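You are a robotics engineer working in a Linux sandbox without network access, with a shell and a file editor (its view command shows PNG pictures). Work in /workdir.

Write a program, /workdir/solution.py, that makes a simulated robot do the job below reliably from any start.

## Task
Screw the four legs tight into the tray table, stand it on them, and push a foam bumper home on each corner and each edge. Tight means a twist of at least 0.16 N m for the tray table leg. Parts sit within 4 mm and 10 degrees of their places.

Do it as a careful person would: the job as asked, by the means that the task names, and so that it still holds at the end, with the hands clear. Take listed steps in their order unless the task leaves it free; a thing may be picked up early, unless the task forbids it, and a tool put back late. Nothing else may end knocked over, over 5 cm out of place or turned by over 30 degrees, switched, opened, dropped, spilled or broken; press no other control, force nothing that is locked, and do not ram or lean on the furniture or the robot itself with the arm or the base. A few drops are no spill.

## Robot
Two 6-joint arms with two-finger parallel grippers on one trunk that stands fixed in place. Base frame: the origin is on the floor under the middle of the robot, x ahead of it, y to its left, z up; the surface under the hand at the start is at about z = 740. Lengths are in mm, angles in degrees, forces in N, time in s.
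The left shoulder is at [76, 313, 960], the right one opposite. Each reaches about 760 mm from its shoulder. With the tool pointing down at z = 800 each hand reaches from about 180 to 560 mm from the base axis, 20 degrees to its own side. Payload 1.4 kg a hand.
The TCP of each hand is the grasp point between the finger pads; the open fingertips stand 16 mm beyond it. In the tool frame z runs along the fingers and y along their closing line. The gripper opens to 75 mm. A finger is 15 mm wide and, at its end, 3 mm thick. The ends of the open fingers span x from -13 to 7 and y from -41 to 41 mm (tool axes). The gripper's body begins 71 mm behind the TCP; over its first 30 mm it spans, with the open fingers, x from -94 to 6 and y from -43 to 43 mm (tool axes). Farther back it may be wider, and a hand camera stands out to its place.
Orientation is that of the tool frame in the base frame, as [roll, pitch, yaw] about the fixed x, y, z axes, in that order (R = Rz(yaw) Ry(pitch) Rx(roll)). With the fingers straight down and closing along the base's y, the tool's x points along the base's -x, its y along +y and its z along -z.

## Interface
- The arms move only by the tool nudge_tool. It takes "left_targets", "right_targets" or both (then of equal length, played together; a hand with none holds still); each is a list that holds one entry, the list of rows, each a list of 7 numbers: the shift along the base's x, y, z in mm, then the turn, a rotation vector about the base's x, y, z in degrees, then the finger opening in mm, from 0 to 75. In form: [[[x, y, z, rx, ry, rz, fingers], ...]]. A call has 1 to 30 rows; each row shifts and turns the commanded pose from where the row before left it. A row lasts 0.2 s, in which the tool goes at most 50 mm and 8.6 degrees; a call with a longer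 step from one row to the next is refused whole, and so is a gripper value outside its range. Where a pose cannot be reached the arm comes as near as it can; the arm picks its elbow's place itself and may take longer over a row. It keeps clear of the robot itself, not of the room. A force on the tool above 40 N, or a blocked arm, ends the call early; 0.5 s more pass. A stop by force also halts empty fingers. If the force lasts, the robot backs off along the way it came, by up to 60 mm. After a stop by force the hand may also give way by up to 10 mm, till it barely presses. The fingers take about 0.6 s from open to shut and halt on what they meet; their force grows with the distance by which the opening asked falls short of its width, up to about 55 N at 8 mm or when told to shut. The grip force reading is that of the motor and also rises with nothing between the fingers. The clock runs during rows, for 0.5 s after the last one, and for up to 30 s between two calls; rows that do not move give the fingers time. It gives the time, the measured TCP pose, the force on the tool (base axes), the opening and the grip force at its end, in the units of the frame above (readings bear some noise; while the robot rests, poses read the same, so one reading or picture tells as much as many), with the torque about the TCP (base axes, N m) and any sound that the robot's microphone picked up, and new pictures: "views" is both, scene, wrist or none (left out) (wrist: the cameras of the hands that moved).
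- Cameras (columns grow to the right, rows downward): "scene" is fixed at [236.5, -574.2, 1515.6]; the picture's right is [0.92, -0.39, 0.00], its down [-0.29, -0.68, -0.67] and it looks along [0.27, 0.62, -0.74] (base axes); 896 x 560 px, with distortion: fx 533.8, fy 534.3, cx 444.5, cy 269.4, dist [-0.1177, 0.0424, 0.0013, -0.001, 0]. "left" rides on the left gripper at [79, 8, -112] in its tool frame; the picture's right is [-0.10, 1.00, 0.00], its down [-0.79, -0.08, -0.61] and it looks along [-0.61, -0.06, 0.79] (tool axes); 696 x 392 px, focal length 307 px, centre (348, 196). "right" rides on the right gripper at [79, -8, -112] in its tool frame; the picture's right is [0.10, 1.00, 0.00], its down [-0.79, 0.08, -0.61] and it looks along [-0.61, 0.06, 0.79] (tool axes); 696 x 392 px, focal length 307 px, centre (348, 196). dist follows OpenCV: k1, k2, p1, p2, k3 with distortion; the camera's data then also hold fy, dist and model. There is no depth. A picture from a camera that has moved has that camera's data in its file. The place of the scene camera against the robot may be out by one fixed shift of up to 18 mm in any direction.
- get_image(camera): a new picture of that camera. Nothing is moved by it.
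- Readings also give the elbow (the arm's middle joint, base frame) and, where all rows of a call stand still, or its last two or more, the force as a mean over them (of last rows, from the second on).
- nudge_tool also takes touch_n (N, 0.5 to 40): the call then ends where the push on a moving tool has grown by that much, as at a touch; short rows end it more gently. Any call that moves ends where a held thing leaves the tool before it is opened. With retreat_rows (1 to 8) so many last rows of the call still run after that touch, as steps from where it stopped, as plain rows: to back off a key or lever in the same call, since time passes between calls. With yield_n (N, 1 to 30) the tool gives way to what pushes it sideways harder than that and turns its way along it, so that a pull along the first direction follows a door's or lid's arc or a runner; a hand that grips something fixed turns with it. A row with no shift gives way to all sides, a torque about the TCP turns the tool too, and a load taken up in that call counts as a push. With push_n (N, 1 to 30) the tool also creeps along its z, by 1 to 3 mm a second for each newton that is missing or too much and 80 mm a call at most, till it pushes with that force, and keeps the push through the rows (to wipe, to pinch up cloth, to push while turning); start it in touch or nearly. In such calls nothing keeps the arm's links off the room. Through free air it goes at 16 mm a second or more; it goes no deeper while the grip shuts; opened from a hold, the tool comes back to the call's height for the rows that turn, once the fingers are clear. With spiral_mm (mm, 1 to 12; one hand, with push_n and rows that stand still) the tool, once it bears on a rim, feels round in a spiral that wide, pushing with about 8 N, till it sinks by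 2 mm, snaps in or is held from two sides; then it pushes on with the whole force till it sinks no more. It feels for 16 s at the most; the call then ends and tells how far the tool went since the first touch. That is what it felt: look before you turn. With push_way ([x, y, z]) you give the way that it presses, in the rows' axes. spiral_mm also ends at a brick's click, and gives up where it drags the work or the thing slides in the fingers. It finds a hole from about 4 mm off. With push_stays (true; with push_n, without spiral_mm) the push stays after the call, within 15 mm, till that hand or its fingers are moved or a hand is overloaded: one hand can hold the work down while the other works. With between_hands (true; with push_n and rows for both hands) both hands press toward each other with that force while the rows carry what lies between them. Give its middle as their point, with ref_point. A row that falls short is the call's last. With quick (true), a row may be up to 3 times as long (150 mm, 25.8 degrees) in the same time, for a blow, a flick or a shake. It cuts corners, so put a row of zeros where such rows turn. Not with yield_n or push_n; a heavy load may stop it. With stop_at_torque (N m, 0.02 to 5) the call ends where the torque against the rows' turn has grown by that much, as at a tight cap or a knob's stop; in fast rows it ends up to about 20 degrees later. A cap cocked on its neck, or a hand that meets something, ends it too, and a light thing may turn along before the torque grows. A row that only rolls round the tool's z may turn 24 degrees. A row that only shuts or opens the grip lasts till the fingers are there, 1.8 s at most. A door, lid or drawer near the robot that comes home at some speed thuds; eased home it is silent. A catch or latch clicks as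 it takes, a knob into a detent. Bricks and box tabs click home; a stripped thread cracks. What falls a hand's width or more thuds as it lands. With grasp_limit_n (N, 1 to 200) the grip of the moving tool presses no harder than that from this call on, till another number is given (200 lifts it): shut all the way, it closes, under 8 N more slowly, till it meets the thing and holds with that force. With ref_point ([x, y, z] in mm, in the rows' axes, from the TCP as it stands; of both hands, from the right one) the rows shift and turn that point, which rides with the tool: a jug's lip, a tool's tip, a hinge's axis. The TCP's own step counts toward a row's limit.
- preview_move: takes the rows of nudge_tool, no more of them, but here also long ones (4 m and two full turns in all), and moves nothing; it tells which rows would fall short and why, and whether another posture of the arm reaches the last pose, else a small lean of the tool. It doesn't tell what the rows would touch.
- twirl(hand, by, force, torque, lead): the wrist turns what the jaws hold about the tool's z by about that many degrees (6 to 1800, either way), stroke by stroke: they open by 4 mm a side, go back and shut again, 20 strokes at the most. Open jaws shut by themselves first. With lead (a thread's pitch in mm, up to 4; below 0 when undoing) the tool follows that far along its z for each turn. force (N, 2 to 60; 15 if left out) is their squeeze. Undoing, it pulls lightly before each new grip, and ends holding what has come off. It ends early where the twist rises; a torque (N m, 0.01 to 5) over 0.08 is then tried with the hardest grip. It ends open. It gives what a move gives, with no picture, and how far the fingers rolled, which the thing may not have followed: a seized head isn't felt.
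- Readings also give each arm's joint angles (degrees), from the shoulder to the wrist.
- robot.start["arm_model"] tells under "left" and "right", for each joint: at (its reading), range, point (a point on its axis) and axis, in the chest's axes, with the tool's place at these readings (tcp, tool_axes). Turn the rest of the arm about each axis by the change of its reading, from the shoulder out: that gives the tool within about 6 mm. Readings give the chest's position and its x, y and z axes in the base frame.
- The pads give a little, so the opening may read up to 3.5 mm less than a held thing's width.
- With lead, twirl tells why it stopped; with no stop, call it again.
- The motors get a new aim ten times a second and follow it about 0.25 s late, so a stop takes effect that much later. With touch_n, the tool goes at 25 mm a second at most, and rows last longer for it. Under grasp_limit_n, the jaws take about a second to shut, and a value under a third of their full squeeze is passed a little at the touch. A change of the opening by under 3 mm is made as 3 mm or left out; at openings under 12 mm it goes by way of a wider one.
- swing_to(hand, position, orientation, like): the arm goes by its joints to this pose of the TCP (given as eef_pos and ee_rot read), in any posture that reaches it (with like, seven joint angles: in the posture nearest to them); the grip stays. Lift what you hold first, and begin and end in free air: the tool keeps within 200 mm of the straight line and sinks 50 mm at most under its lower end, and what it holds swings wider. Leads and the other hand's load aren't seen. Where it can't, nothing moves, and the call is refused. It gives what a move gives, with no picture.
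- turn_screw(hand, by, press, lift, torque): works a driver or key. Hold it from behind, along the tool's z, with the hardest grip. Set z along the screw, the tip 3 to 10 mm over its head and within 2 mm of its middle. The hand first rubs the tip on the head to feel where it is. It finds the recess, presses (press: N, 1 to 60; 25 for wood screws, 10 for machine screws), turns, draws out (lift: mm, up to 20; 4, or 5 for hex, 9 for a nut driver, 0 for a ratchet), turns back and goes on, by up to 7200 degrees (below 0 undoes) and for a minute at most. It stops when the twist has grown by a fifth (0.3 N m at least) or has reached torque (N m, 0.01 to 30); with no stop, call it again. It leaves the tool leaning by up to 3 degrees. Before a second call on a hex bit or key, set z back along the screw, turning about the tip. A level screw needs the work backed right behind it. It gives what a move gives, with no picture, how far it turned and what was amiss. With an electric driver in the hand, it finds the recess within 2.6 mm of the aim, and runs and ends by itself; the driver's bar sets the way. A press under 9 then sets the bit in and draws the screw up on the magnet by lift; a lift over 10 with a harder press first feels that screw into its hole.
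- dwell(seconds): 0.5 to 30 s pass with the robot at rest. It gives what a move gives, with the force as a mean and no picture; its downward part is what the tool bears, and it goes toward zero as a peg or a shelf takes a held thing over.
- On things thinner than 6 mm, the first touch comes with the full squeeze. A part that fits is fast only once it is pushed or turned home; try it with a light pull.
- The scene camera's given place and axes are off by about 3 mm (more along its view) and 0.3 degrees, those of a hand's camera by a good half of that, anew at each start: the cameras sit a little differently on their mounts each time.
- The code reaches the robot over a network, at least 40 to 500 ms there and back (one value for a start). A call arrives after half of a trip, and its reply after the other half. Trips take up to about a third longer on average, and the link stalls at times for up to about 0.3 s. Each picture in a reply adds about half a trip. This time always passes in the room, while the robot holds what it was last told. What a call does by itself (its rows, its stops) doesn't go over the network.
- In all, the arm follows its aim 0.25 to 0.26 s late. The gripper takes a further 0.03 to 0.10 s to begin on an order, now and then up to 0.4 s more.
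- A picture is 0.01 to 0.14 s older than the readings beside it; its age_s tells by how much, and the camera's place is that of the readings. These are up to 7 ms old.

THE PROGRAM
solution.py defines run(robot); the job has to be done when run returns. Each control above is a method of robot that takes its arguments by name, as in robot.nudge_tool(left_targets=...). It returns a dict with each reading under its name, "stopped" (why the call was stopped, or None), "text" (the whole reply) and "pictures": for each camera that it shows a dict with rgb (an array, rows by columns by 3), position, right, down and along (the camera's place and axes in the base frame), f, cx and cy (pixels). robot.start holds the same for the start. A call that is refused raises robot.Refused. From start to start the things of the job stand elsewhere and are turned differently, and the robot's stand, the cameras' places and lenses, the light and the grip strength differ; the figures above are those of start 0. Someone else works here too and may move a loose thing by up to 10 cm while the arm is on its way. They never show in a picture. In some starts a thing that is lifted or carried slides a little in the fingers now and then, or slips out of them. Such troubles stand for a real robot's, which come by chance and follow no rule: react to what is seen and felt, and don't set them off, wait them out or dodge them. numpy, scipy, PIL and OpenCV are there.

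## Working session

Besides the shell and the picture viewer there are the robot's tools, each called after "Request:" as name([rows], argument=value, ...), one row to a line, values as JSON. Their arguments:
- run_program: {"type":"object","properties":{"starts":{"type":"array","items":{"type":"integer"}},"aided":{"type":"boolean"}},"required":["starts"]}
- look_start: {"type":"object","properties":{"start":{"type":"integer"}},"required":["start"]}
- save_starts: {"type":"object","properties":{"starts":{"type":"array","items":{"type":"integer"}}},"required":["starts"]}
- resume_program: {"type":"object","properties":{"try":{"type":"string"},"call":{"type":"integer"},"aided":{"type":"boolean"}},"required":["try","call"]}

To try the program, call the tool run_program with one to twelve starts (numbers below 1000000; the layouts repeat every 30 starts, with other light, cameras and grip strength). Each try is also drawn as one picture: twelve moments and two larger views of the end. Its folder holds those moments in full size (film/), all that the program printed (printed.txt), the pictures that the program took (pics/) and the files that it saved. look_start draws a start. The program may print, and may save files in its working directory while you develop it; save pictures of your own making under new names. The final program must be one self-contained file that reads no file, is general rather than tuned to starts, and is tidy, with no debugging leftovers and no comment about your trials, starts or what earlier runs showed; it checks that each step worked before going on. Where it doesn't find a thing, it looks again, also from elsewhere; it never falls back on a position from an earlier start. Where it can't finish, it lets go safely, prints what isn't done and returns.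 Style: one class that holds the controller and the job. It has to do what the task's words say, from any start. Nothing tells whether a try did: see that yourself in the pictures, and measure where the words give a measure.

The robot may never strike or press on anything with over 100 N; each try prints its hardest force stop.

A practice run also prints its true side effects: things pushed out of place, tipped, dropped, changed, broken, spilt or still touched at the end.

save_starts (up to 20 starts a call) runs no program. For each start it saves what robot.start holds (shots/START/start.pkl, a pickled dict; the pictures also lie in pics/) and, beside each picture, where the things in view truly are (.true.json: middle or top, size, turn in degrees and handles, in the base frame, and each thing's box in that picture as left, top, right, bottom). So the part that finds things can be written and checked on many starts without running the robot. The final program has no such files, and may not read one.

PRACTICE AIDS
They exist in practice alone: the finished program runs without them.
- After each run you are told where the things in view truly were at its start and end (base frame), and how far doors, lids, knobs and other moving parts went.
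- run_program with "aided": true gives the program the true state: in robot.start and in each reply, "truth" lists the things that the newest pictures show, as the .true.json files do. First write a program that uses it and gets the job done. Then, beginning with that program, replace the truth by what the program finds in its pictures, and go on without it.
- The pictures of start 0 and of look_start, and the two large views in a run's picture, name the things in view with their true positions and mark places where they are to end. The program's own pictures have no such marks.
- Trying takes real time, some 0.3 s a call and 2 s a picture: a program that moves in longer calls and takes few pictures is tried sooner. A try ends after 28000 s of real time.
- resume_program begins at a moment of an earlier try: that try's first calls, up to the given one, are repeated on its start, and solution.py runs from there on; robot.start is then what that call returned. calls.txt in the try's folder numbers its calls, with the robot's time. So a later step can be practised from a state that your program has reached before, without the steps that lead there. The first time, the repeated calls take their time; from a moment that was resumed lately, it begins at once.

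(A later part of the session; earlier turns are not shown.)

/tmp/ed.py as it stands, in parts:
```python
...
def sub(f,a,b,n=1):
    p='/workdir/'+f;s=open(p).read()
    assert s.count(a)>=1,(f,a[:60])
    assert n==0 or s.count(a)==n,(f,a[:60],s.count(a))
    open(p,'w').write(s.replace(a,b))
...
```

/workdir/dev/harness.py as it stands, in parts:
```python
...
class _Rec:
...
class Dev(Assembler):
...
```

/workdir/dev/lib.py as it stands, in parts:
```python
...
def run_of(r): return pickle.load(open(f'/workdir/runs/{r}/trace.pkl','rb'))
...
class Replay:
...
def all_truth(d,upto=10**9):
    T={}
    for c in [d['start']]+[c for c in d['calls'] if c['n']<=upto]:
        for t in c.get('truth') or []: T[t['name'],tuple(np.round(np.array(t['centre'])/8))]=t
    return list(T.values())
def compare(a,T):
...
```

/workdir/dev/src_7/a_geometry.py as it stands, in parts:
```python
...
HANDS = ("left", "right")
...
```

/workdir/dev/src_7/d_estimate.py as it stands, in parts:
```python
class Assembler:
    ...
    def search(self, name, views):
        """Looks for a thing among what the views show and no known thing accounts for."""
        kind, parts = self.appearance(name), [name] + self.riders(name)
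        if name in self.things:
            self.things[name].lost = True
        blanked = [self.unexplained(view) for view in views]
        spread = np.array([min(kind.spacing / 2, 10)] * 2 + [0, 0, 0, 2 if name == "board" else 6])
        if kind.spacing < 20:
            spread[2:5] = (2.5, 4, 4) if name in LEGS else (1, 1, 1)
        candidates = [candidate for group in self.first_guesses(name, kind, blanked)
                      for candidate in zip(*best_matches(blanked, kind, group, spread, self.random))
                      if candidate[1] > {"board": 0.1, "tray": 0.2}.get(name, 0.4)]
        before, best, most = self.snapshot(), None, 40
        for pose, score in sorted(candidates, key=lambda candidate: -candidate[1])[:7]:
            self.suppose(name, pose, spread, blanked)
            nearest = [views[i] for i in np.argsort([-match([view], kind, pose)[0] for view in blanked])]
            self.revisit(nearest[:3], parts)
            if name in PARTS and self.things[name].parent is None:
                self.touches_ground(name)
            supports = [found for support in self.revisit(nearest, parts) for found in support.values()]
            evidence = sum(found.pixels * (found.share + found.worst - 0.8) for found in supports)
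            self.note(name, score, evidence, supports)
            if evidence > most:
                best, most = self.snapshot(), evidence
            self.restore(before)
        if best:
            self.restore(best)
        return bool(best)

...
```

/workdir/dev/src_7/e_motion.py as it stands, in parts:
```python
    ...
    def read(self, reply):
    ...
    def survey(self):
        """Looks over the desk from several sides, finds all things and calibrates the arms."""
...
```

View /workdir/pics/o.png

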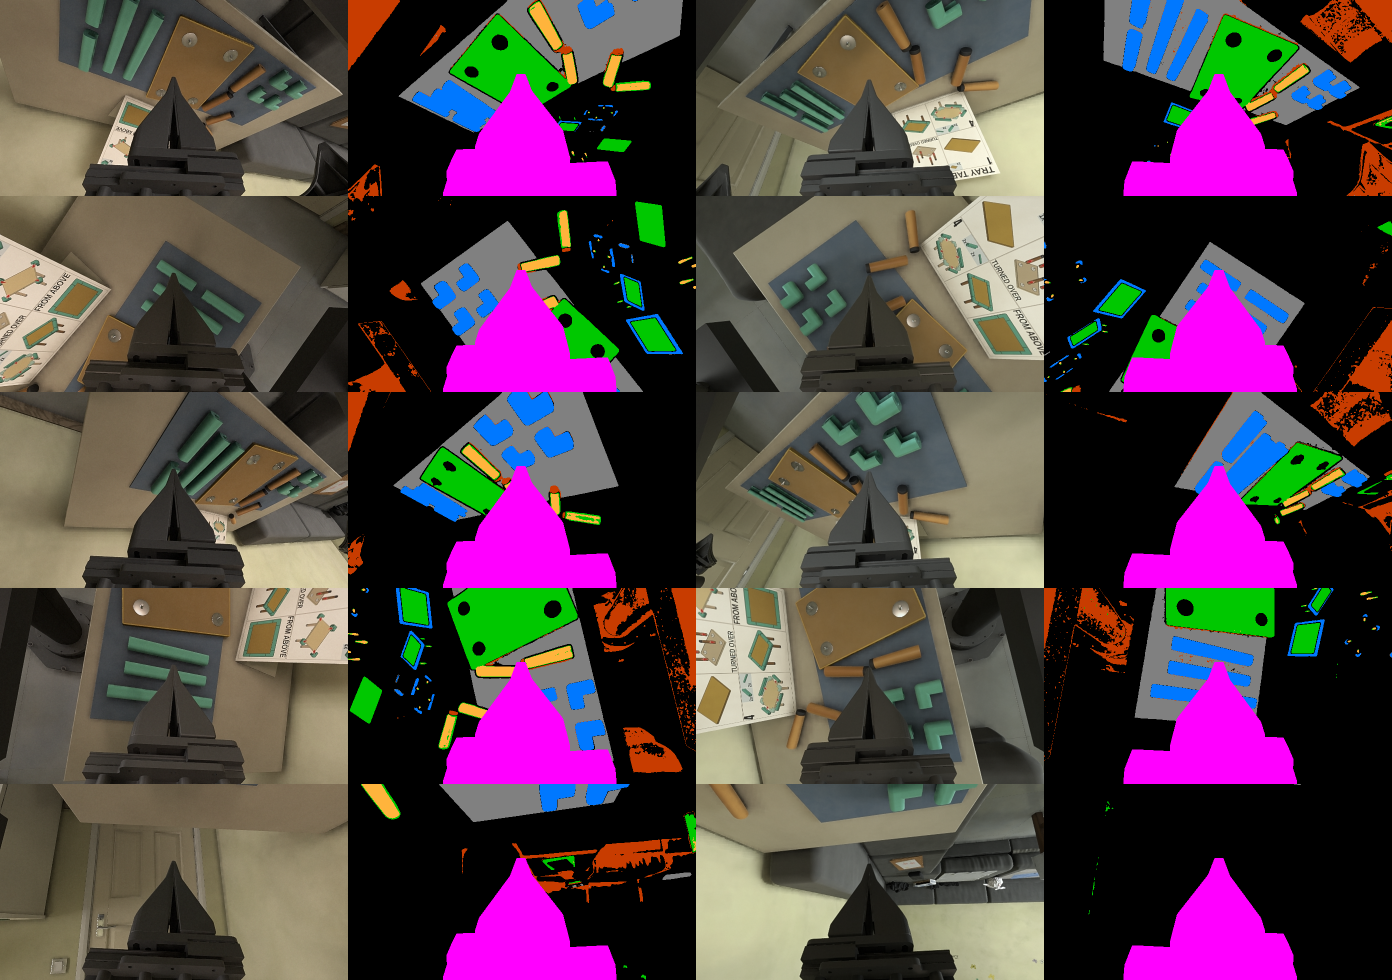

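```bash
cd /workdir; export OMP_NUM_THREADS=1 OPENBLAS_NUM_THREADS=1; python3 - <<'E'
exec(open('/workdir/dev/ed.py').read())
sub('src/d_estimate.py','{"board": 0.1, "tray": 0.2}','{"board": -1, "tray": 0.2}')
E
cat > /tmp/s47.py <<'E'
exec(open('/workdir/dev/lib.py').read())
VERB=True
R=Replay('064_start47');_REC=_Rec(R);a=Dev(_REC)
a.survey()
print(compare(a,all_truth(R.d)))
for h in HANDS: print(a.arms[h].errors.reshape(6,6))
E
python3 /tmp/s47.py 2>&1 | cut -c1-200 | grep -v "cand [cls][oh]" | tail -50
```

```text
    cand board 0.1 4604 [462.3  61.5 746. ] [0. 0. 1.] [-0.  1.  0.] 852/0.83 811/0.73 432/0.85 845/0.81 885/0.84 696/0.79 27/0.44 628/0.67 607/0.82 826/0.71
  search board True [462.3  61.5 746. ] [0. 0. 1.] 0.0
    cand tray 0.9 5007 [474.4  27.2 751.8] [0. 0. 1.] [ 0.2 -1.   0. ] 697/0.91 784/0.96 752/0.93 752/0.95 536/0.98 562/0.94 349/0.94 245/0.98
    cand tray 0.89 5012 [474.2  27.4 751.8] [0. 0. 1.] [-0.2  1.  -0. ] 697/0.91 784/0.96 752/0.93 752/0.95 536/0.98 562/0.95 349/0.94 245/0.98
  search tray True [474.2  27.4 751.8] [0. 0. 1.] 9.0
    cand leaflet 0.75 2047 [818.3  68.  745.9] [-0. -0.  1.] [0.1 1.  0. ] 677/0.76 596/0.88 240/0.94 328/0.97 381/0.90 102/0.98
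  search leaflet True [818.3  68.  745.9] [-0. -0.  1.] -7.0
  search long bumper 1 True [ 463.2 -163.2  762.8] [-0.  0. -1.] -180.0
  search long bumper 2 True [ 464.2 -224.9  763.5] [-0. -0. -1.] -179.0
  search short bumper 1 True [ 385.1 -288.4  762.7] [-0.  0. -1.] -180.0
  search short bumper 2 True [ 544.2 -285.7  762.4] [ 0. -0.  1.] 1.0
  search corner bumper 1 True [346.1 381.5 763.7] [-0.  0.  1.] 90.0
  search corner bumper 2 True [346.8 283.  762.6] [ 0. -0.  1.] 91.0
  search corner bumper 3 True [436.5 283.  764. ] [-0. -0.  1.] 91.0
  search corner bumper 4 True [435.6 381.7 764.2] [-0.  0.  1.] 90.0
    cand leg 1 0.88 1230 [391.5 194.1 761.7] [ 1.  0. -0.] [0.  0.1 1. ] 203/0.95 267/0.96 247/0.95 184/0.93 234/0.99
    cand leg 1 0.86 1081 [618.8 301.  761. ] [-0.9  0.4 -0. ] [0.  0.1 1. ] 211/0.99 216/0.97 135/0.96 133/0.93 148/0.94 119/1.00
    cand leg 1 0.8 1235 [751.7 334.2 755.6] [-0.5 -0.8 -0. ] [ 0.1 -0.   1. ] 211/1.00 218/1.00 211/0.97 205/0.93 184/1.00 65/0.67 63/0.78
  search leg 1 True [751.7 334.2 755.6] [-0.5 -0.8 -0. ] -32.0
    cand leg 2 0.86 1249 [391.3 194.1 761.6] [ 1.  0. -0.] [ 0. -0.  1.] 246/0.97 203/0.95 266/0.96 234/0.99 183/0.94
    cand leg 2 0.86 1082 [618.1 301.2 761.1] [-0.9  0.4 -0. ] [0.  0.1 1. ] 214/0.97 211/0.99 134/0.96 148/0.94 133/0.94 119/1.00
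    cand leg 2 0.84 796 [528.6 195.8 761.7] [-1.   0.2 -0. ] [-0. -0.  1.] 165/0.90 201/0.93 165/0.88 164/0.97 61/0.87 49/0.84
  search leg 2 True [391.3 194.1 761.6] [ 1.  0. -0.] 90.0
    cand leg 3 0.87 1077 [618.6 301.3 761. ] [-0.9  0.4 -0. ] [-0.1 -0.2  1. ] 217/0.96 212/0.99 134/0.96 131/0.93 148/0.94 119/1.00
    cand leg 3 0.83 823 [528.7 195.8 761.7] [-1.   0.2 -0. ] [-0. -0.  1.] 158/0.91 196/0.99 158/0.91 164/0.97 61/0.87 43/0.86
    cand leg 3 0.69 351 [636.8 293.3 760.5] [ 0.9 -0.4 -0.1] [ 0.1 -0.   1. ] 185/0.80 92/0.71 207/0.67 99/0.80 142/0.85 135/0.64 21/0.00
  search leg 3 True [618.6 301.3 761. ] [-0.9  0.4 -0. ] -115.0
    cand leg 4 0.85 815 [528.9 195.9 761.6] [-1.   0.2 -0. ] [-0.  -0.1  1. ] 156/0.93 192/0.98 144/0.90 163/0.97 63/0.91 43/0.88
    cand leg 4 0.63 334 [541.2 193.4 762.8] [ 1.  -0.2  0. ] [0.  0.2 1. ] 145/0.79 139/0.70 183/0.72 185/0.73 91/0.55 19/0.00 32/0.25
  search leg 4 True [528.9 195.9 761.6] [-1.   0.2 -0. ] -104.0
le1:-2,0,-0/-1 le2:1,0,-0/-0 le3:-1,0,0/0 le4:-0,1,-0/-1 board [3. 3.]
[[ 0.1 -0.4  0.3 -0.4 -1.3  0.1]
 [ 0.   0.1 -0.   0.4  0.9  0. ]
 [-0.1 -0.   0.1  0.1 -0.  -0.1]
 [-0.  -0.   0.   0.1 -0.  -0.1]
 [-0.1 -1.7 -4.6 -0.2 -1.2  0.1]
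 [ 1.2 -1.3 -0.6  0.1  0.  -0.1]]
[[-0.2 -0.5  0.8 -3.3 -2.   3.7]
 [ 0.   0.1 -0.   0.7  0.9  0. ]
 [-0.1 -0.   0.1 -0.1 -0.1 -0.1]
 [-0.  -0.  -0.  -0.   0.   0. ]
 [-5.8 -3.3 -0.9  0.1 -1.  -0.2]
 [ 1.5  0.9  1.5  0.1 -0.  -0.1]]
```

```bash
cd /workdir; cat src/f_handling.py src/j_job.py
```

```text
    def in_sight(self, hand, cameras, points, opening):
        """Which points the hand's camera has in its picture, beside the fingers, from each of these poses."""
        mask = gripper_mask(hand, opening, self.arms[hand].size)
        mask[:12] = mask[:, :20] = mask[:, -20:] = True
        return sample(mask.astype(np.uint8), project(self.arms[hand], cameras, points), smooth=False, border=1) == 0

    def viewpoint(self, hand, points, ignore, away=170, facing=None, unlike=None):
        """Joint angles from which the hand's camera sees these points well, and their cost."""
        arm, middle, count = self.arms[hand], points.mean(0), 5000
        spots = middle + self.random.uniform((-260, -260, 30), (200, 260, 280), (count, 3))
        yaw, lean, side, roll = self.random.uniform((-25, -5, -30, -110), (25, 60, 30, 110), (count, 4)).T
        poses = shift(*spots.T) @ pointing_down(heading(spots - BASE[hand]) + yaw, lean, side) @ spin(2, roll)
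        joints, costs = self.rate(hand, poses[:, None])
        joints, costs, cameras = (part[np.isfinite(costs)] for part in (joints[:, 0], costs, poses @ arm.lens))
        shown = self.in_sight(hand, cameras, points, arm.opening)
        eyes = cameras[:, :3, 3]
        costs = costs / 4 + np.abs(length(eyes - middle) - away) / 60 + np.abs(joints - arm.joints).max(1) / 60
        if facing is not None:
            costs += 8 * np.maximum(0.72 - unit(eyes - middle) @ facing, 0)
        if unlike is not None:
            costs += 8 * np.maximum(unit(eyes - middle) @ unit(unlike - middle) - 0.75, 0)
        best = np.argsort(costs - 12 * shown.mean(1))[:80]
        if not len(best):
            return None, np.inf
        spheres = self.spheres_of([name for name in self.things if name not in ignore])
        sight = points - eyes[best, None]
        offsets = spheres[:, :3] - eyes[best, None]
        along = np.clip(unit(sight) @ np.swapaxes(offsets, 1, 2), 0, length(sight)[..., None] - 8)
        misses = length(offsets[:, None] - along[..., None] * unit(sight)[:, :, None]) - spheres[:, 3] + 3
        costs = costs[best] + 12 * (1 - (shown[best] & (misses.min(2) > 0)).mean(1))
        costs[self.arm_clearance(hand, joints[best], arm.opening, other=False) < 28] = np.inf
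        return joints[best[np.argmin(costs)]], costs.min()

    def look_at(self, points, ignore, hands=HANDS, **wishes):
        """Looks at some points with whichever free hand sees them best."""
        options = {hand: self.viewpoint(hand, points, ignore, **wishes)
                   for hand in hands if not self.arms[hand].held}
        hand = min(options, key=lambda hand: options[hand][1])
        if not np.isfinite(options[hand][1]):
            raise RuntimeError("no place to look from")
        self.travel(hand, options[hand][0], hold=2)
        return self.look(hand)

    def inspect(self, name, **wishes):
        """Looks at a thing; tells whether it is where it was believed to be."""
        points = carry(self.place(name), SHAPES[self.things[name].kind].probes[:14])
        return self.is_seen(name, self.look_at(points, [name] + self.riders(name), **wishes))

    def is_seen(self, name, support):
        return name in support and support[name].share > 0.62 and support[name].worst > 0.45

    def find(self, name):
        """Looks for a thing that isn't where it was: near its last place, then all over the desk."""
        last, views, board = self.place(name)[:3, 3], self.views[-1:], self.place("board")[:3, 3]
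        last[2] = np.clip(last[2], BOARD_TOP, TABLE_HEIGHT)
        if name != "tray":
            self.lose(name)
        self.things[name].lost = True
        for hand in self.holders():
            self.release(hand, self.arms[hand].opening)
        spots = [board + [x, y, 0] for x in (-80, 150) for y in (330, 0, -330)]
        if self.is_standing():
            spots[1] = self.place("tray")[:3, 3]
        for spot in [last, last] + sorted(spots, key=lambda spot: length(spot - last)):
            eye = self.camera(views[-1].hand)[:3, 3] if views else None
            self.look_at(spot + block((-110, 0, 110), (-110, 0, 110), [15]), [name] + self.riders(name),
                         away=300, facing=Z, unlike=eye)
            views.append(self.views[-1])
            if name != "tray" and not self.is_known("tray"):
                raise RuntimeError("the tray is not where it was")
            if len(views) > 1 and self.search(name, views) and self.inspect(name):
                return
        if name != "tray":
            self.lose(name)
        self.things[name].lost = True
        raise RuntimeError(f"the {name} was not found")

    def check_slot(self, name):
        """Looks at an edge bumper from both sides, to tell its slot from its back."""
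        across = unit(np.cross(self.place(name)[:3, 0], Z))
        self.things[name].is_clear = True
        for side in (1, -1):
            self.inspect(name, facing=unit(side * across + 0.4 * Z))
        if self.is_known(name):
            self.things[name].lost = True
            pose = slot_turned_right([self.unexplained(view) for view in self.views[-2:]], self.place(name),
                                     SHAPES[self.things[name].kind].solids[0].half[0])
            L("   slot", name, pose[:3, 1], self.place(name)[:3, 1])
            self.put(name, pose, (2, 2, 0.5, 1, 1, 1))
            self.absorb(self.views[-1])

    def confirm(self, name, **wishes):
        """Makes sure of where a thing is."""
        if self.things[name].lost or not self.inspect(name, **wishes) and not self.inspect(name):
            self.find(name)

    # ---------------------------------------------------------------------------------- handling

    def resting_places(self, name, rests, room):
        """Poses in which a thing could be put down on the board or the tray, with room round it."""
        kind, board = SHAPES[self.things[name].kind], self.place("board")
        spots = carry(board, self.random.uniform((-150, -395, 50), (150, 395, 50), (12000 // (len(rests) + 5), 3)))
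        spots[:, 2] = self.ground(spots)
        poses = (shift(*spots.T)[:, None] @ rests).reshape(-1, 4, 4)
        spheres = placed_spheres(poses, kind.spheres[::2])
        rim = (spheres[:, :, None, :3] + 22 * block((-1, 1), (-1, 1), [0])).reshape(len(poses), -1, 3)
        is_level = np.abs(self.ground(rim * [1, 1, 0] + 999 * Z) - spots[:, 2:].repeat(len(rests), 0)) < 1
        studs = np.c_[carry(self.place("tray"), STUDS), np.full(4, 8)]
        gaps = np.minimum(self.clearance(spheres, [name, "tray"], floor=False), between(spheres, studs))
        return poses[is_level.all(1) & (gaps > room) & (poses[:, 0, 3] > 230)]

    def off_the_ground(self, name, grasps, opening):
        """How far each grasp has to be drawn back for the hand to stay off the ground."""
        poses = self.place(name) @ grasps
        spheres = placed_spheres(poses, hand_spheres(opening))
        ground = np.maximum(self.ground(spheres[..., :3]), self.floor(spheres))
        lowest = (spheres[..., 2] - spheres[..., 3] - ground).min(-1)
        return np.maximum(2.6 - lowest, 0) / np.maximum(-poses[:, 2, 2], 0.05)

    def plan_move(self, name, hands, grasps, costs, opening, targets, target_costs):
        """The best hand, grasp and target for moving a thing, or None."""
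        best, least = None, np.inf
        for hand in hands if len(targets) else ():
            variety = self.random.uniform(0, 8, len(grasps))
            picks = self.feasible(hand, (self.place(name) @ grasps)[:, None] @ WITHDRAWING, costs + variety,
                                  opening, [name], margin=1.5, enough=250) - variety
            fine = np.flatnonzero(np.isfinite(picks))
            if not len(fine):
                continue
            grasp, target = self.random.choice(fine, 30000), self.random.integers(len(targets), size=30000)
            poses = targets[target] @ grasps[grasp]
            poses = np.concatenate([poses[:, None] @ WITHDRAWING, shift(0, 0, 30) @ poses[:, None]], 1)
            totals = self.feasible(hand, poses, picks[grasp] + target_costs[target], opening, [name], 1.5)
            i = np.argmin(totals)
            if totals[i] < least:
                least = totals[i]
                best = SimpleNamespace(hand=hand, grasp=grasps[grasp[i]], target=targets[target[i]], cost=least)
        return best

    def reach(self, hand, name, grasp, opening, back=WITHDRAWING[1]):
        """Brings the open fingers round a thing; the grasp is given in the thing's frame."""
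        self.arms[hand].opening = opening
        before = self.place(name) @ grasp
        self.travel(hand, self.joints_for(hand, before @ back), hold=2)
        support = self.look(hand)
        if name in support and support[name].share < 0.45 and self.things[name].seat is None:
            self.things[name].lost = True
        if not self.is_known(name) or not self.is_known("tray"):
            raise RuntimeError(f"the {name} or the tray is not where it was")
        pose = self.place(name) @ grasp
        miss = difference(pose, before)
        if length(miss[:3]) > 9 or length(miss[3:]) > 10:
            raise RuntimeError(f"the {name} has moved")
        self.glide(hand, straight(pose @ back, pose, 4), 0.5)

    def clasp(self, hand, name, width, squeeze=200):
        """Shuts the fingers on a thing that is this wide."""
        less, more = (18, 12) if name in BUMPERS else (5, 3)
        if not width - less < self.grip(hand, 0, grasp_limit_n=squeeze) < width + more:
            self.release(hand, width + 20)
            self.loosen(name, (6, 6, 1, 2, 2, 6))
            raise RuntimeError(f"the {hand} hand missed the {name}")
        self.arms[hand].held = name

    def pick_up(self, hand, name, grasp, opening, width, squeeze=200):
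        """Grips a thing and lifts it."""
        self.reach(hand, name, grasp, opening)
        self.clasp(hand, name, width, squeeze)
        self.things[name].origin = self.place(name)
        self.attach(name, hand)
        self.loosen(name, (0.7, 3, 0.7, 4, 1, 4), self.place(hand))
        self.constrain(name, hand, self.place(hand), difference(np.eye(4), self.things[name].pose @ grasp),
                       [np.inf, 0.3, np.inf, 0.3, np.inf, 0.3])
        self.glide(hand, shift(0, 0, 35) @ self.place(hand), 0.5)

    def holding(self, hand, pose):
        """The pose of the tool that gives the thing in it this pose."""
        return pose @ inverse(self.things[self.arms[hand].held].pose)

    def check_hold(self, hand):
        """Looks at what the hand holds, which may have slid in the fingers."""
        name = self.arms[hand].held
        self.loosen(name, (0.5, 0.1, 0.5, 0.1, 0.7, 0.1), self.place(hand))
        self.look(hand)
        if self.arms[hand].width < 3:
            raise RuntimeError(f"the {name} slipped out of the fingers")
        if not self.is_known("tray"):
            raise RuntimeError("the tray is not where it was")

    def set_down(self, hand, target, opening):
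        """Puts down what the hand holds."""
        name = self.arms[hand].held
        self.travel(hand, self.joints_for(hand, self.holding(hand, shift(0, 0, 25) @ target)), hold=2)
        if name in LEGS:
            self.check_hold(hand)
        self.glide(hand, self.holding(hand, shift(0, 0, np.array([12, 5, 0, -2.5])) @ target), 0.3)
        self.attach(name, None)
        self.loosen(name, (1.5, 1.5, 2, 3, 3, 3))
        self.release(hand, opening)
        if abs(target[2, 2]) > 0.99:
            self.stands_upright(name)
        else:
            self.touches_ground(name)

    def back_off(self, hand):
        """Draws the hand away along whichever way leaves it the most room."""
        pose = self.place(hand)
        ways = unit(np.vstack([-pose[:3, 2], block((0, -1, 1), (0, -1, 1), [1]), -X]))
        poses = np.swapaxes(shift(*np.multiply.outer(ways, [10, 25, 45]).transpose(1, 2, 0)), 0, 1) @ pose
        joints = self.joints_for(hand, poses)
        gaps = self.way_clearance(hand, joints.reshape(-1, 6)).reshape(len(ways), -1)
        merits = np.minimum(gaps, 15).sum(1) + 2 * np.minimum(slack(joints), 0).sum(1) - 3 * ways @ pose[:3, 2]
        self.glide(hand, poses[np.argmax(merits)], 0.4, 0)

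    def draw_back(self, hand, goal, hold=0, **options):
        """Takes the fingers off a thing; a stop as it leaves them doesn't end that."""
        if self.glide(hand, goal, 0.7, hold, may_stop=True, **options):
            self.glide(hand, goal, 0.7, hold)

    def release(self, hand, opening):
        self.arms[hand].held = None
        self.draw_back(hand, self.place(hand) @ WITHDRAWING[1], fingers=(opening, None))

    # ------------------------------------------------------------------------------------ the job

    def next_step(self):
        """Does the next thing that the state of the table calls for."""
        self.things["tray"].lost |= bool(np.abs(self.tilt() - [0, ON_EDGE, 180]).min() > 6)
        for name in PARTS:
            if self.things[name].lost and (name == "tray" or self.searches[name] < 3):
                self.searches[name] += 1
                self.find(name)
                self.searches[name] = 0
                return None
        for name in EDGES:
            if self.is_known(name) and not self.things[name].is_clear:
                return self.check_slot(name)
        if not self.done.issuperset(LEGS):
            return self.next_leg_step()
        if self.tilt() < 50:
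            plan = self.plan_tipping()
            return self.tip_onto_edge(plan) if plan else self.shift_tray()
        if self.tilt() < 150:
            plan = self.plan_standing()
            if plan is None:
                raise RuntimeError("the table can't be taken onto its feet")
            return self.tip_onto_feet(plan)
        return self.next_bumper_step()

    def let_go(self):
        """After a mishap, puts back what the hands carry and draws them away."""
        if self.things["tray"].parent:
            try:
                self.carry_table(shift(0, 0, [-self.lowest("tray")[1]]), [0])
            finally:
                self.attach("tray", None)
                self.loosen("tray", (10, 10, 5, 8, 8, 5))
        for hand in sorted(HANDS, key=lambda hand: bool(self.riders(hand))):
            arm, carried = self.arms[hand], self.riders(hand)
            self.take_over(hand)
            if carried and arm.width > 3:
                self.glide(hand, shift(0, 0, 15) @ self.place(hand), may_stop=True)
                self.put_back(hand)
            elif carried:
                self.lose(carried[0])
                arm.held = None
            elif arm.held or self.way_clearance(hand, arm.joints) < 15:
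                if arm.held and arm.width > 3:
                    self.grip(hand, min(arm.width + 20, 75))
                arm.held = None
                self.back_off(hand)

    def put_back(self, hand):
        """Puts what the hand carries where it was taken from, or failing that lets it go."""
        name = self.arms[hand].held
        try:
            self.set_down(hand, self.things[name].origin, FOAM_OPENING)
        except RuntimeError:
            self.lose(name)
            self.release(hand, LEG_OPENING)

    def left_to_do(self):
        missing = [f"the {name} isn't screwed tight" for name in LEGS if name not in self.done]
        missing += ["the table doesn't stand on its legs"] * int("tray" not in self.things or self.tilt() < 170)
        return missing + [f"the {name} isn't pushed home" for name in BUMPERS if name not in self.done]

    def attempt(self, action):
        """Runs an action and tells whether it went without a mishap."""
        try:
            action()
            return True
        except (RuntimeError, self.robot.Refused) as mishap:
            print(f"{action.__name__}: {mishap}")
            return False

    def run(self):
        """Works step by step till all is done, or till too many steps have brought nothing."""
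        patience = PATIENCE if self.attempt(self.survey) else 0
        while patience > 0 and self.left_to_do():
            before = len(self.left_to_do())
            patience -= 1
            if not self.attempt(self.next_step):
                patience -= 2
                self.attempt(self.let_go) or self.attempt(self.let_go)
            self.heed_pops()
            if len(self.left_to_do()) < min(before, self.least_left):
                patience, self.least_left = PATIENCE, len(self.left_to_do())
        if "tray" in self.things:
            self.attempt(self.let_go)
            self.attempt(self.withdraw)
        print("Not done: " + "; ".join(self.left_to_do()) if self.left_to_do() else "The table is assembled.")

    def withdraw(self):
        for hand in HANDS:
            self.park(hand)
```

```bash
cd /workdir; cat src/h_turn.py; cat dev/w.sh dev/x.sh
```

```text
    # ---------------------------------------------------------------------- turning the table over

    def across(self):
        """The tray's pose, turned by half a turn if need be so that its x axis points to the left."""
        return self.place("tray") @ spin(2, 0 if self.place("tray")[1, 0] > 0 else 180)

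    def holders(self):
        return [hand for hand in HANDS if self.arms[hand].held]

    def carry_table(self, motions, shares):
        """The hands that hold the table take it through these motions, bearing these shares of its weight."""
        hands = self.holders()
        weights = np.multiply.outer(shares, Z) * TABLE_WEIGHT / len(hands)
        middle = np.mean([self.place(hand)[:3, 3] for hand in hands], 0)
        levers = motions[:, :3, :3] @ (carry(self.place("tray"), TABLE_CENTRE)[0] - middle)
        self.exert({hand: (motions @ self.place(hand), weights, np.cross(levers, weights) / 1000)
                    for hand in hands}, 0.4, 2, at_once=True)
        for hand in hands:
            self.show("carry", hand)
            L("   miss", self.arms[hand].aim - self.arms[hand].joints, self.arms[hand].load, self.truth_near(middle, "top"))

    def watch_table(self, spread, frame=None):
        """Looks at the table, which is being held and may have moved by this much."""
        self.loosen("tray", spread, frame)
        if min(self.arms[hand].width for hand in self.holders()) < 4:
            raise RuntimeError("the table slipped out of the fingers")
        supports = [self.absorb(view) for view in self.pictures(*self.holders())]
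        L("   table", self.place("tray")[:3, 3], np.arccos(self.place("tray")[2, 2]) / RAD, self.errs(["tray"]), self.lowest("tray"))
        return any(self.is_seen("tray", support) for support in supports)

    def plan_tipping(self):
        """The hands lift the table by its far legs and turn with it, then let the legs pivot in the pads."""
        table, board = self.across(), self.place("board")
        outward, best = -table[:3, 1], None
        legs = [max(LEGS, key=lambda name: self.place(name)[:3, 3] @ (outward + SIDE[hand] * table[:3, 0]))
                for hand in HANDS]
        for rigid, spare in zip(*grid((65, 55), (10, 35, 60, 85, 110))):
            angles = np.r_[0, np.linspace(0, rigid, 6), np.linspace(rigid, ON_EDGE, 6), ON_EDGE]
            poses = rolling(table, -angles)
            feet = carry(inverse(board) @ poses[-1], block((-117, 117), [81], [137]))[:, 0].min()
            slide = (spare - BOARD_HALF[0] - feet) * np.minimum(angles / rigid, 1)
            lifts = np.r_[0, 0, 8, 16, 16, 16, 16, np.zeros(7)]
            motions = shift(*np.outer(outward, slide) + np.outer(Z, lifts)) @ poses @ inverse(table)
            first, last = grid(np.arange(-20, 41, 5), np.arange(0, 61, 5))
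            leans = first[:, None] + np.minimum(angles, rigid)
            leans += (last - leans[:, -1])[:, None] * np.maximum(angles - rigid, 0) / (ON_EDGE - rigid)
            ways = {}
            for hand, name in zip(HANDS, legs):
                hinges = (motions @ self.place(name) @ shift(0, 0, LEG_HALF - 45))[:, :3, 3]
                ways[hand] = shift(*hinges.T) @ pointing_down(heading(outward), leans)
                ways[hand][:, [0, -1]] = ways[hand][:, [0, -1]] @ WITHDRAWING[1]
            costs = (first - last + 60) / 60 + (65 - rigid) / 20 + 8 / spare + max(spare - 60, 0) / 50
            plan = self.plan_both_hands(legs, ways, dict.fromkeys(HANDS, costs), motions)
            if plan and (best is None or plan.cost < best.cost):
                best = plan
        return best

    def tilt(self):
        return np.arccos(np.clip(self.place("tray")[2, 2], -1, 1)) / RAD

    def tip_onto_edge(self, plan):
        """Tips the table toward the robot till it rests on a long edge and two feet."""
        self.take_table(plan, 200)
        self.attach("tray", "left")
        self.carry_table(plan.motions[1:7], [0.5, 1, 1, 1, 1, 1])
        self.watch_table((3, 1, 3, 1, 4, 1), self.place("left"))
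        self.carry_table(shift(0, 0, [-3 - self.lowest("tray")[1]]), [0])
        self.attach("tray", None)
        self.send({hand: self.finger_row(hand, 0) for hand in HANDS}, grasp_limit_n=16)
        for share in (0.45, 0.65, 1, 1):
            self.touches_ground("tray")
            table, tilt = self.across(), self.tilt()
            shares = np.linspace(0, share, 5)[1:]
            poses = rolling(table, -shares * (ON_EDGE - tilt))
            along, edge = table[:3, 0], carry(table, TABLE_SECTION)[3]
            weight = np.cross(carry(poses, TABLE_CENTRE)[:, 0] - edge, Z) @ along * TABLE_WEIGHT / 2
            moves = {}
            for hand in HANDS:
                now = self.place(hand)
                hinges = carry(poses @ inverse(table), now[None, :3, 3])[:, 0]
                turn = difference(plan.ways[hand][-2], now)[3:] @ along * np.r_[0, 0, 0, along]
                radial = np.cross(np.cross(along, hinges - edge), along)
                forces = (np.cross(along, radial) * ((weight - PIVOT_FRICTION) / length(radial) ** 2)[:, None]
                          - 2 * unit(radial))
                tools = np.array([moved(shift(*hinge - now[:3, 3]) @ now, turn * part)
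                                  for hinge, part in zip(hinges, shares)])
                moves[hand] = tools, forces, along * PIVOT_FRICTION / 1000
            self.exert(moves, 0.3, 2)
            for hand in HANDS:
                self.show("tip", hand)
                L("   miss", difference(moves[hand][0][-1], self.place(hand)), self.truth_near(edge, "top"))
            self.things["tray"].pose = poses[-1] @ inverse(table) @ self.place("tray")
            is_seen = self.watch_table((2, 4, 2, 4, 0.5, 1), poses[-1] @ shift(0, 115, 0))
            if is_seen and self.tilt() > ON_EDGE - 3:
                break
        self.relax(*HANDS)
        for hand in HANDS:
            self.release(hand, LEG_OPENING + 10)
        self.loosen("tray", (3, 3, 0, 0, 0, 1))
        self.confirm("tray")

    def standing_costs(self, tables):
        """The table should stand across and near, with room beside it to pick the bumpers up."""
        costs = (((tables[:, 0, 3] - 387) / 20) ** 2 + np.abs(tables[:, 1, 3]) / 400
                 + np.abs(wrapped(heading(tables[:, :3, 0]) - 90, 180)) / 8)
        for name in BUMPERS:
            middle = carry(inverse(tables) @ self.place(name), SHAPES[self.things[name].kind].probes).mean(1)
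            room = length(np.maximum(np.abs(middle[:, :2]) - TRAY_HALF[:2], 0))
            costs += (np.maximum((54 if name in CORNERS else 76) - room, 0) / 10) ** 2
        return costs

    def plan_standing(self):
        """One hand pinches the slab's top edge, carries the table to its place and rolls it onto its feet."""
        table, board = self.across(), self.place("board")
        table = table @ spin(2, 0 if table[2, 1] < 0 else 180)
        angles = np.r_[np.full(4, self.tilt()), 115, 125, 135, 145, 152, 160, 179, 179]
        shares, lifts = np.r_[0, 0, 0, 0.25, 0.5, 0.75, 0.95, np.ones(5)], np.r_[0, 0, 40, 45, 45, 35, 15, np.zeros(5)]
        poses = shift(0, 0, lifts) @ rolling(table, self.tilt() - angles)
        spot, angle, roll = grid((-25, 0, 25), np.arange(-50, 51, 10), (90, -90))
        pinches = shift(spot, 14 - TRAY_HALF[1], 0) @ spin(2, angle - 90) @ spin(1, -90) @ spin(2, roll)
        x, y, turn = grid(board[0, 3] + np.arange(-87, 60, 8), board[1, 3] + np.arange(-60, 81, 7),
                          wrapped(90 - heading(table[:3, 0]), 180) + np.arange(-20, 21, 10))
        wishes = self.standing_costs(shift(x, y, 0) @ spin(2, heading(table[:3, 0]) + turn))
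        parts, best = self.table_parts(), None
        spheres = self.spheres_of(parts)[::2]
        for i in np.argsort(wishes)[:300]:
            if best and wishes[i] + 2 > best.cost:
                break
            turned = poses.copy()
            turned[:, :3, :3] = (spin(2, turn[i] * shares) @ poses)[:, :3, :3]
            path = carry(spin(2, turn[i]), poses[:, :3, 3] - poses[-1, :3, 3])[:, :2] + [x[i], y[i]]
            turned[:, :2, 3] = poses[0, :2, 3] + np.outer(shares, path[7] - poses[0, :2, 3])
            turned[7:, :2, 3] = path[7:]
            motions = turned @ inverse(table)
            feet = carry(inverse(board) @ turned[-1], STUDS)[:, :2]
            if ((np.abs(feet) > BOARD_HALF - 19).any()
                    or self.clearance(placed_spheres(motions[2:], spheres), parts, floor=False).min() < 8):
                continue
            ways = motions @ (table @ pinches)[:, None]
            ways[:, -2:, :3, :3] = ways[:, -3:-2, :3, :3]
            ways[:, [0, -1]] = ways[:, [0, -1]] @ WITHDRAWING[1]
            for hand in HANDS:
                costs = self.feasible(hand, ways, wishes[i] + np.abs(spot) / 25 + (angle / 50) ** 2,
                                      GRASP_OPENING, parts, 3, 10, (parts, motions))
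                if costs.min() < (best.cost if best else np.inf):
                    best = SimpleNamespace(hand=hand, way=ways[np.argmin(costs)], poses=motions @ self.place("tray"),
                                           cost=costs.min())
        return best

    def tip_onto_feet(self, plan):
        hand = plan.hand
        self.reach(hand, "tray", inverse(plan.poses[0]) @ plan.way[1], GRASP_OPENING)
        self.clasp(hand, "tray", 12)
        self.attach("tray", hand)
        self.watch_table((2, 0.5, 2, 1, 2, 1), self.place(hand))
        self.carry_table(plan.poses[1:10] @ inverse(self.place("tray")), [0.5, 1, 1, 1, 1, 0.9, 0.4, 0.2, 0.25])
        self.watch_table((2, 0.5, 2, 1, 2, 1), self.place(hand))
        self.attach("tray", None)
        self.touches_ground("tray")
        table = self.place("tray")
        table = table @ spin(2, 0 if table[2, 1] < 0 else 180)
        motions = rolling(table, (self.tilt() - 180) * np.linspace(0.25, 1, 4)) @ inverse(table)
        tools = np.tile(self.place(hand), (4, 1, 1))
        tools[:, :3, 3] = (motions @ tools)[:, :3, 3] + np.outer([1, 0.6, 0.2, 0], 8 * Z)
        lowering = {hand: (tools, np.outer([1, 1, 1, 0], 3 * Z))}
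        if self.exert(lowering, 0.3, 2, fingers=(38, None), may_stop=True):
            self.exert(lowering, 0.3, 2, may_stop=True)
        self.things["tray"].pose = motions[-1] @ self.place("tray")
        self.loosen("tray", (5, 5, 3, 2, 2, 3))
        self.stands_upright("tray")
        self.release(hand, GRASP_OPENING + 5)
        self.confirm("tray")
#!/bin/bash
# w.sh RUN from to : only plans and troubles
awk -v a=$2 -v b=$3 '{n=substr($1,2)+0; if ($1 ~ /^\[/ && n>=a && n<=b) print}' /workdir/runs/$1/log.txt | grep -E "${G:-MISHAP|STOPPED|fitting.*left|fitting.*right|pushing.*hold|SOUND|MARK (find|rake|tip|shift|set_down|end)}" | sed -e 's/ (the readings are from after the stop)//; s/a move was stopped: //; s/array//; s/  */ /g; s/ bumper//; s/ at \[[^]]*\] \[[^]]*\]//' | cut -c1-${W:-140}
#!/bin/bash
# x.sh RUN : entries and pushes, short
grep -E "   miss| rim |MISH|heard|pushing|STOPPED" /workdir/runs/$1/log.txt | sed -e 's/\[(.*)\] //; s/q \[.*//; s/array//; s/ bumper//; s/  */ /g; s/, \[[0-9. ,-]*\], [-0-9.]*)$//' | cut -c1-${W:-110}
```

```bash
cd /workdir; grep -n -E "MARK|MISHAP|STOPPED|SOUND" runs/064_start46/log.txt | cut -c1-170 | awk '/tip_onto_edge/{f=1} f' | head -50; tail -5 runs/064_start46/printed.txt
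```

```text
267:[290 868] MARK tip_onto_edge 
272:[301 904] STOPPED stopped in row 29 (right hand): the arm was blocked; the commanded pose is now the measured one
274:[303 906] MISHAP a move was stopped: stopped in row 29 (right hand): the arm was blocked; the commanded pose is now the measured one ['next_step', 'tip_onto_edge', 'c
275:[303 906] MARK let_go 
281:[309 914] SOUND heard: thud
283:[310 916] MARK find tray
303:[317 941] MARK shift_tray 
304:[317 941] MARK drag 
310:[333 983] MARK tip_onto_edge 
315:[342 1016] STOPPED stopped in row 29 (right hand): the arm was blocked; the commanded pose is now the measured one
317:[344 1017] MISHAP a move was stopped: stopped in row 29 (right hand): the arm was blocked; the commanded pose is now the measured one ['next_step', 'tip_onto_edge', '
318:[344 1017] MARK let_go 
324:[350 1026] SOUND heard: thud
326:[351 1028] MARK find tray
346:[355 1042] MISHAP no place to look from ['next_step', 'find', 'look_at']
347:[355 1042] MARK let_go 
348:[357 1048] MARK find tray
359:[361 1057] MARK tip_onto_edge 
364:[370 1086] STOPPED stopped in row 29 (right hand): the arm was blocked; the commanded pose is now the measured one
366:[372 1088] MISHAP a move was stopped: stopped in row 29 (right hand): the arm was blocked; the commanded pose is now the measured one ['next_step', 'tip_onto_edge', '
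367:[372 1088] MARK let_go 
373:[378 1096] SOUND heard: thud
375:[379 1098] MARK find tray
386:[385 1120] MARK tip_onto_edge 
391:[394 1148] STOPPED stopped in row 29 (right hand): the arm was blocked; the commanded pose is now the measured one
393:[396 1150] MISHAP a move was stopped: stopped in row 29 (right hand): the arm was blocked; the commanded pose is now the measured one ['next_step', 'tip_onto_edge', '
394:[396 1150] MARK let_go 
400:[402 1159] SOUND heard: thud
402:[403 1161] MARK find tray
413:[409 1185] MARK shift_tray 
414:[409 1185] MARK drag 
420:[425 1228] MARK tip_onto_edge 
425:[434 1258] STOPPED stopped in row 30 (right hand): the arm was blocked; the commanded pose is now the measured one
427:[436 1260] MISHAP a move was stopped: stopped in row 30 (right hand): the arm was blocked; the commanded pose is now the measured one ['next_step', 'tip_onto_edge', '
428:[436 1260] MARK let_go 
434:[442 1268] SOUND heard: thud
436:[443 1270] MARK let_go 
437:[447 1280] MARK end
next_step: a move was stopped: stopped in row 29 (right hand): the arm was blocked; the commanded pose is now the measured one
next_step: a move was stopped: stopped in row 29 (right hand): the arm was blocked; the commanded pose is now the measured one
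next_step: a move was stopped: stopped in row 30 (right hand): the arm was blocked; the commanded pose is now the measured one
Not done: the table doesn't stand on its legs; the corner bumper 1 isn't pushed home; the corner bumper 2 isn't pushed home; the corner bumper 3 isn't pushed home; the corner bumper 4 isn't pushed home; the long bumper 1 isn't pushed home; the long bumper 2 isn't pushed home; the short bumper 1 isn't pushed home; the short bumper 2 isn't pushed home
calls 447 time 1280.1 cpu 111 wall 1535
```

```bash
cd /workdir; export OMP_NUM_THREADS=1 OPENBLAS_NUM_THREADS=1; sed -n 262,283p runs/064_start46/log.txt | cut -c1-220; cat > /tmp/a.py <<'E'
exec(open('/workdir/dev/lib.py').read())
d=run_of('064_start46')
for c in d['calls']:
    if 298<=c['n']<=310:
        k=c['call'][1];print(c['n'],c['call'][0],{a:(len(b[0]) if 'targets' in a else b) for a,b in k.items() if a not in('position','orientation','like')})
        for h in HANDS: print('    ',h,c[h+'_eef_pos'],c[h+'_joint angles'],c[h+'_ft_force'],c[h+'_ft_torque'],c[h+'_grip_width'])
        if c['n']==301: print(c['text'][:600]); print(np.array(k['right_targets'][0])[-8:])
        print('    ',[(t['centre'],t['yaw'],t['tilt']) for t in c.get('truth') or [] if 'top' in t['name']])
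E
python3 /tmp/a.py
```

```text
[285 860]   twist 0.15 lag [-0.7 -1.8  1.7 -1.5  0.5  1.7] ([298.0, 35.0, 825.0], -74.0, 0)
[286 861]   twist 0.28 lag [-0.7 -2.   2.  -1.6 -0.6  2.2] ([299.0, 35.0, 825.0], -77.0, 0)
[287 863]   twist 0.29 lag [-0.7 -1.8  1.6 -1.2  0.6  2.2] ([299.0, 35.0, 825.0], -81.0, 0)
[288 864]   twist 0.31 lag [-0.7 -1.7  1.6 -1.1  0.5  2.3] ([299.0, 35.0, 825.0], -86.0, 0)
[289 866]   twist 0.42 lag [-0.7 -1.9  1.9 -1.3 -0.6  3.1] ([299.0, 35.0, 825.0], -88.0, 0)
[290 868] MARK tip_onto_edge 
[293 882]   look left innov 1.6 0.31 
[295 885]   grip left 0 -> 28.9 56.6
[298 894]   look right innov 1.4 0.39 le4:330/0.59/0.58
[300 897]   grip right 0 -> 28.9 57.3
[301 904] STOPPED stopped in row 29 (right hand): the arm was blocked; the commanded pose is now the measured one
[303 906] FAILED tip_onto_edge a move was stopped: stopped in row 29 (right hand): the arm was blocked; the commanded pose is now the measured one
[303 906] MISHAP a move was stopped: stopped in row 29 (right hand): the arm was blocked; the commanded pose is now the measured one ['next_step', 'tip_onto_edge', 'carry_table', 'exert', 'drive']
[303 906] MARK let_go 
[304 908] carry left p [374.   37.  949.6] q [-55.8   2.  129.8  -9.1 -44.8 -28.5] lag [0.2 0.8 0.6 0.5 0.1 0.1] F [-1.0, -0.2, 0.7] [0.2, 0.08, 0.17] w 28.9
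[304 908]    miss [-0.1 -0.3 -0.1 -0.5 -0.5  0.3] [0. 0. 0. 0. 0. 0.] ([416.0, -89.0, 853.0], -92.0, 62)
[304 908] carry right p [ 365.8 -202.7  949.5] q [ 29.3 -25.  140.1  11.2  24.5  21.2] lag [ 0.1  0.4  0.5  0.4 -0.2 -0.6] F [-0.4, -0.7, 0.6] [0.02, 0.0, -0.01] w 28.9
[304 908]    miss [-0.  -0.5 -0.2 -0.6  0.5 -0.8] [0. 0. 0. 0. 0. 0.] ([416.0, -89.0, 853.0], -92.0, 62)
[306 910]   grip left 48.9 -> 48.8 0.1
[309 914] SOUND heard: thud
[309 914]   grip right 48.9 -> 49.1 0.0
[310 916] MARK find tray
298 nudge_tool {'right_targets': 1, 'views': 'wrist'}
     left [428.8, 25.1, 844.9] [33.4, 47.3, 0.0, 68.2, 56.2, 89.2, 32.9] [-0.3, -0.3, 4.7] [0.18, -0.09, -0.02] 28.9
     right [434.8, -193.4, 883.7] [13.6, 41.5, 0.0, 70.5, 71.0, 88.6, 14.8] [-1.2, -0.5, 0.2] [0.02, -0.01, -0.04] 53.8
     [([363.0, -83.0, 760.0], -91.0, 0)]
299 nudge_tool {'right_targets': 7}
     left [428.8, 25.2, 844.9] [33.4, 47.3, 0.0, 68.1, 56.2, 89.1, 32.9] [-0.7, -0.9, 4.1] [0.16, -0.08, -0.03] 28.9
     right [428.5, -191.8, 838.8] [14.0, 42.3, 0.0, 79.6, 60.8, 88.4, 14.8] [-0.6, -0.6, 0.8] [0.0, -0.01, 0.03] 53.8
     [([363.0, -83.0, 760.0], -91.0, 0)]
300 nudge_tool {'right_targets': 1, 'grasp_limit_n': 200}
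     left [428.8, 25.2, 844.9] [33.4, 47.3, 0.0, 68.1, 56.2, 89.1, 32.9] [-0.4, -0.8, 3.8] [0.22, -0.05, -0.02] 28.9
     right [428.4, -189.8, 838.9] [14.1, 42.4, 0.0, 79.5, 60.7, 88.1, 14.9] [3.2, -0.8, 5.3] [0.11, 0.02, -0.03] 28.9
     [([363.0, -83.0, 760.0], -91.0, 0)]
301 nudge_tool {'left_targets': 29, 'right_targets': 29}
     left [376.6, 22.3, 973.3] [56.1, 1.5, 0.0, 129.6, -11.4, 136.9, 27.4] [-0.3, -1.8, -2.8] [-0.08, 0.14, 0.34] 28.9
     right [371.9, -191.9, 994.5] [29.3, -25.9, 0.0, 139.7, 8.7, 115.4, 19.1] [0.7, 2.1, -2.3] [0.11, 0.06, -0.4] 28.9
time: 904.4
left_eef_pos: [376.6, 22.3, 973.3]
left_ee_rot: [-167.3, 69.6, -171.6]
left_ft_force: [-0.3, -1.8, -2.8]
left_ft_torque: [-0.08, 0.14, 0.34]
left_grip_width: 28.9
left_finger_force: 56.2
left_joint angles: [56.1, 1.5, 0.0, 129.6, -11.4, 136.9, 27.4]
left_elbow: [74.9, 277.9, 1224.1]
right_eef_pos: [371.9, -191.9, 994.5]
right_ee_rot: [173.1, 60.7, 172.0]
right_ft_force: [0.7, 2.1, -2.3]
right_ft_torque: [0.11, 0.06, -0.4]
right_grip_width: 28.9
right_finger_force: 57.0
right_joint angles: [29.3, -25.9, 0.0, 139.7, 8.7, 115.4, 19.1]
right_elbow: [-23.1, -347.1, 1197.9]
left joints a
[[-4.   0.3  2.8  0.3 -2.2 -0.3  0. ]
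 [-4.1  0.2  2.7  0.4 -2.1 -0.3  0. ]
 [-4.3 -0.   2.5  0.5 -2.1 -0.3  0. ]
 [-5.  -0.1  1.6  0.5 -1.9 -0.2  0. ]
 [-5.   0.1 -0.7  0.3 -1.   0.1  0. ]
 [-3.7  0.4 -2.5 -0.   0.   0.3  0. ]
 [-0.9  0.3 -1.7 -0.1  0.4  0.2  0. ]
 [ 0.   0.   0.   0.   0.   0.   0. ]]
     [([429.0, -88.0, 867.0], -91.0, 65)]
302 swing_to {'hand': 'left'}
     left [374.5, 21.6, 969.8] [56.1, 1.6, 0.0, 129.7, -10.6, 136.3, 27.9] [-0.1, -1.5, -3.5] [0.06, 0.02, 0.44] 28.9
     right [369.9, -192.5, 991.2] [29.3, -25.7, 0.0, 139.7, 9.5, 115.3, 19.5] [0.5, 3.1, -4.4] [-0.08, 0.14, -0.47] 28.9
     [([425.0, -89.0, 864.0], -91.0, 64)]
303 swing_to {'hand': 'right'}
     left [373.0, 22.0, 966.5] [56.0, 1.6, 0.0, 129.7, -9.6, 135.6, 28.1] [1.2, -2.0, -4.1] [0.04, 0.19, 0.34] 28.9
     right [367.0, -192.6, 986.3] [29.2, -25.6, 0.0, 139.9, 10.5, 114.9, 20.4] [0.8, 2.6, -3.1] [-0.1, -0.06, -0.4] 28.9
     [([420.0, -89.0, 859.0], -92.0, 63)]
304 nudge_tool {'left_targets': 4, 'right_targets': 4}
     left [372.0, 22.3, 961.0] [55.9, 2.0, 0.0, 129.8, -9.1, 134.8, 28.6] [-1.0, -0.2, 0.7] [0.2, 0.08, 0.17] 28.9
     right [364.4, -191.6, 979.6] [29.3, -25.0, 0.0, 140.1, 11.2, 114.5, 21.2] [-0.4, -0.7, 0.6] [0.02, 0.0, -0.01] 28.9
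     [([416.0, -89.0, 853.0], -92.0, 62)]
305 swing_to {'hand': 'left'}
     left [371.8, 21.8, 961.7] [55.9, 1.9, 0.0, 129.7, -9.0, 134.9, 28.6] [-0.1, -0.7, -0.6] [0.14, 0.08, 0.16] 28.9
     right [364.4, -191.6, 979.5] [29.3, -25.0, 0.0, 140.1, 11.2, 114.5, 21.2] [-1.4, -0.5, 0.6] [0.02, 0.0, 0.02] 28.9
     [([416.0, -89.0, 853.0], -92.0, 62)]
306 nudge_tool {'left_targets': 1}
     left [371.6, 21.6, 961.7] [56.0, 1.9, 0.0, 129.7, -9.0, 134.9, 28.6] [0.2, -0.4, -0.5] [-0.03, 0.01, 0.0] 48.8
     right [364.4, -191.7, 979.5] [29.3, -25.0, 0.0, 140.1, 11.2, 114.5, 21.2] [0.3, -1.0, 0.4] [-0.01, 0.04, 0.07] 28.9
     [([416.0, -89.0, 853.0], -92.0, 62)]
307 nudge_tool {'left_targets': 6}
     left [372.2, 23.5, 1007.8] [55.6, -2.6, 0.0, 123.0, 1.9, 134.4, 28.3] [-0.6, -0.6, -1.4] [-0.02, -0.03, 0.0] 48.8
     right [364.5, -191.7, 979.5] [29.3, -25.0, 0.0, 140.1, 11.2, 114.5, 21.1] [0.5, -0.3, 1.2] [-0.08, 0.07, -0.04] 28.9
     [([416.0, -89.0, 853.0], -92.0, 61)]
308 swing_to {'hand': 'right'}
     left [372.0, 23.7, 1007.6] [55.6, -2.6, 0.0, 123.0, 2.0, 134.4, 28.3] [-0.3, 0.4, -1.8] [-0.07, -0.01, 0.05] 48.8
     right [364.7, -192.1, 980.1] [29.2, -25.0, 0.0, 140.0, 11.2, 114.6, 21.1] [0.5, -0.4, 0.2] [-0.11, 0.1, -0.04] 28.9
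     [([416.0, -89.0, 853.0], -92.0, 61)]
309 nudge_tool {'right_targets': 1}
     left [372.1, 23.7, 1007.9] [55.6, -2.6, 0.0, 123.0, 2.0, 134.4, 28.3] [-0.6, 0.1, -1.6] [-0.03, -0.02, 0.05] 48.8
     right [364.4, -191.5, 980.1] [29.4, -25.0, 0.0, 140.0, 11.2, 114.6, 21.1] [-0.3, -0.5, 0.5] [0.01, 0.01, 0.02] 49.1
     [([503.0, -92.0, 760.0], -92.0, 0)]
310 nudge_tool {'right_targets': 6}
     left [372.2, 23.9, 1008.2] [55.6, -2.6, 0.0, 122.9, 2.0, 134.4, 28.3] [0.5, -0.2, -1.5] [-0.07, -0.03, 0.03] 48.8
     right [364.0, -194.9, 1027.5] [28.8, -27.1, 0.0, 130.8, 21.8, 114.2, 20.7] [-0.3, 1.7, -0.6] [0.01, -0.04, -0.05] 49.1
     [([503.0, -92.0, 760.0], -92.0, 0)]
```

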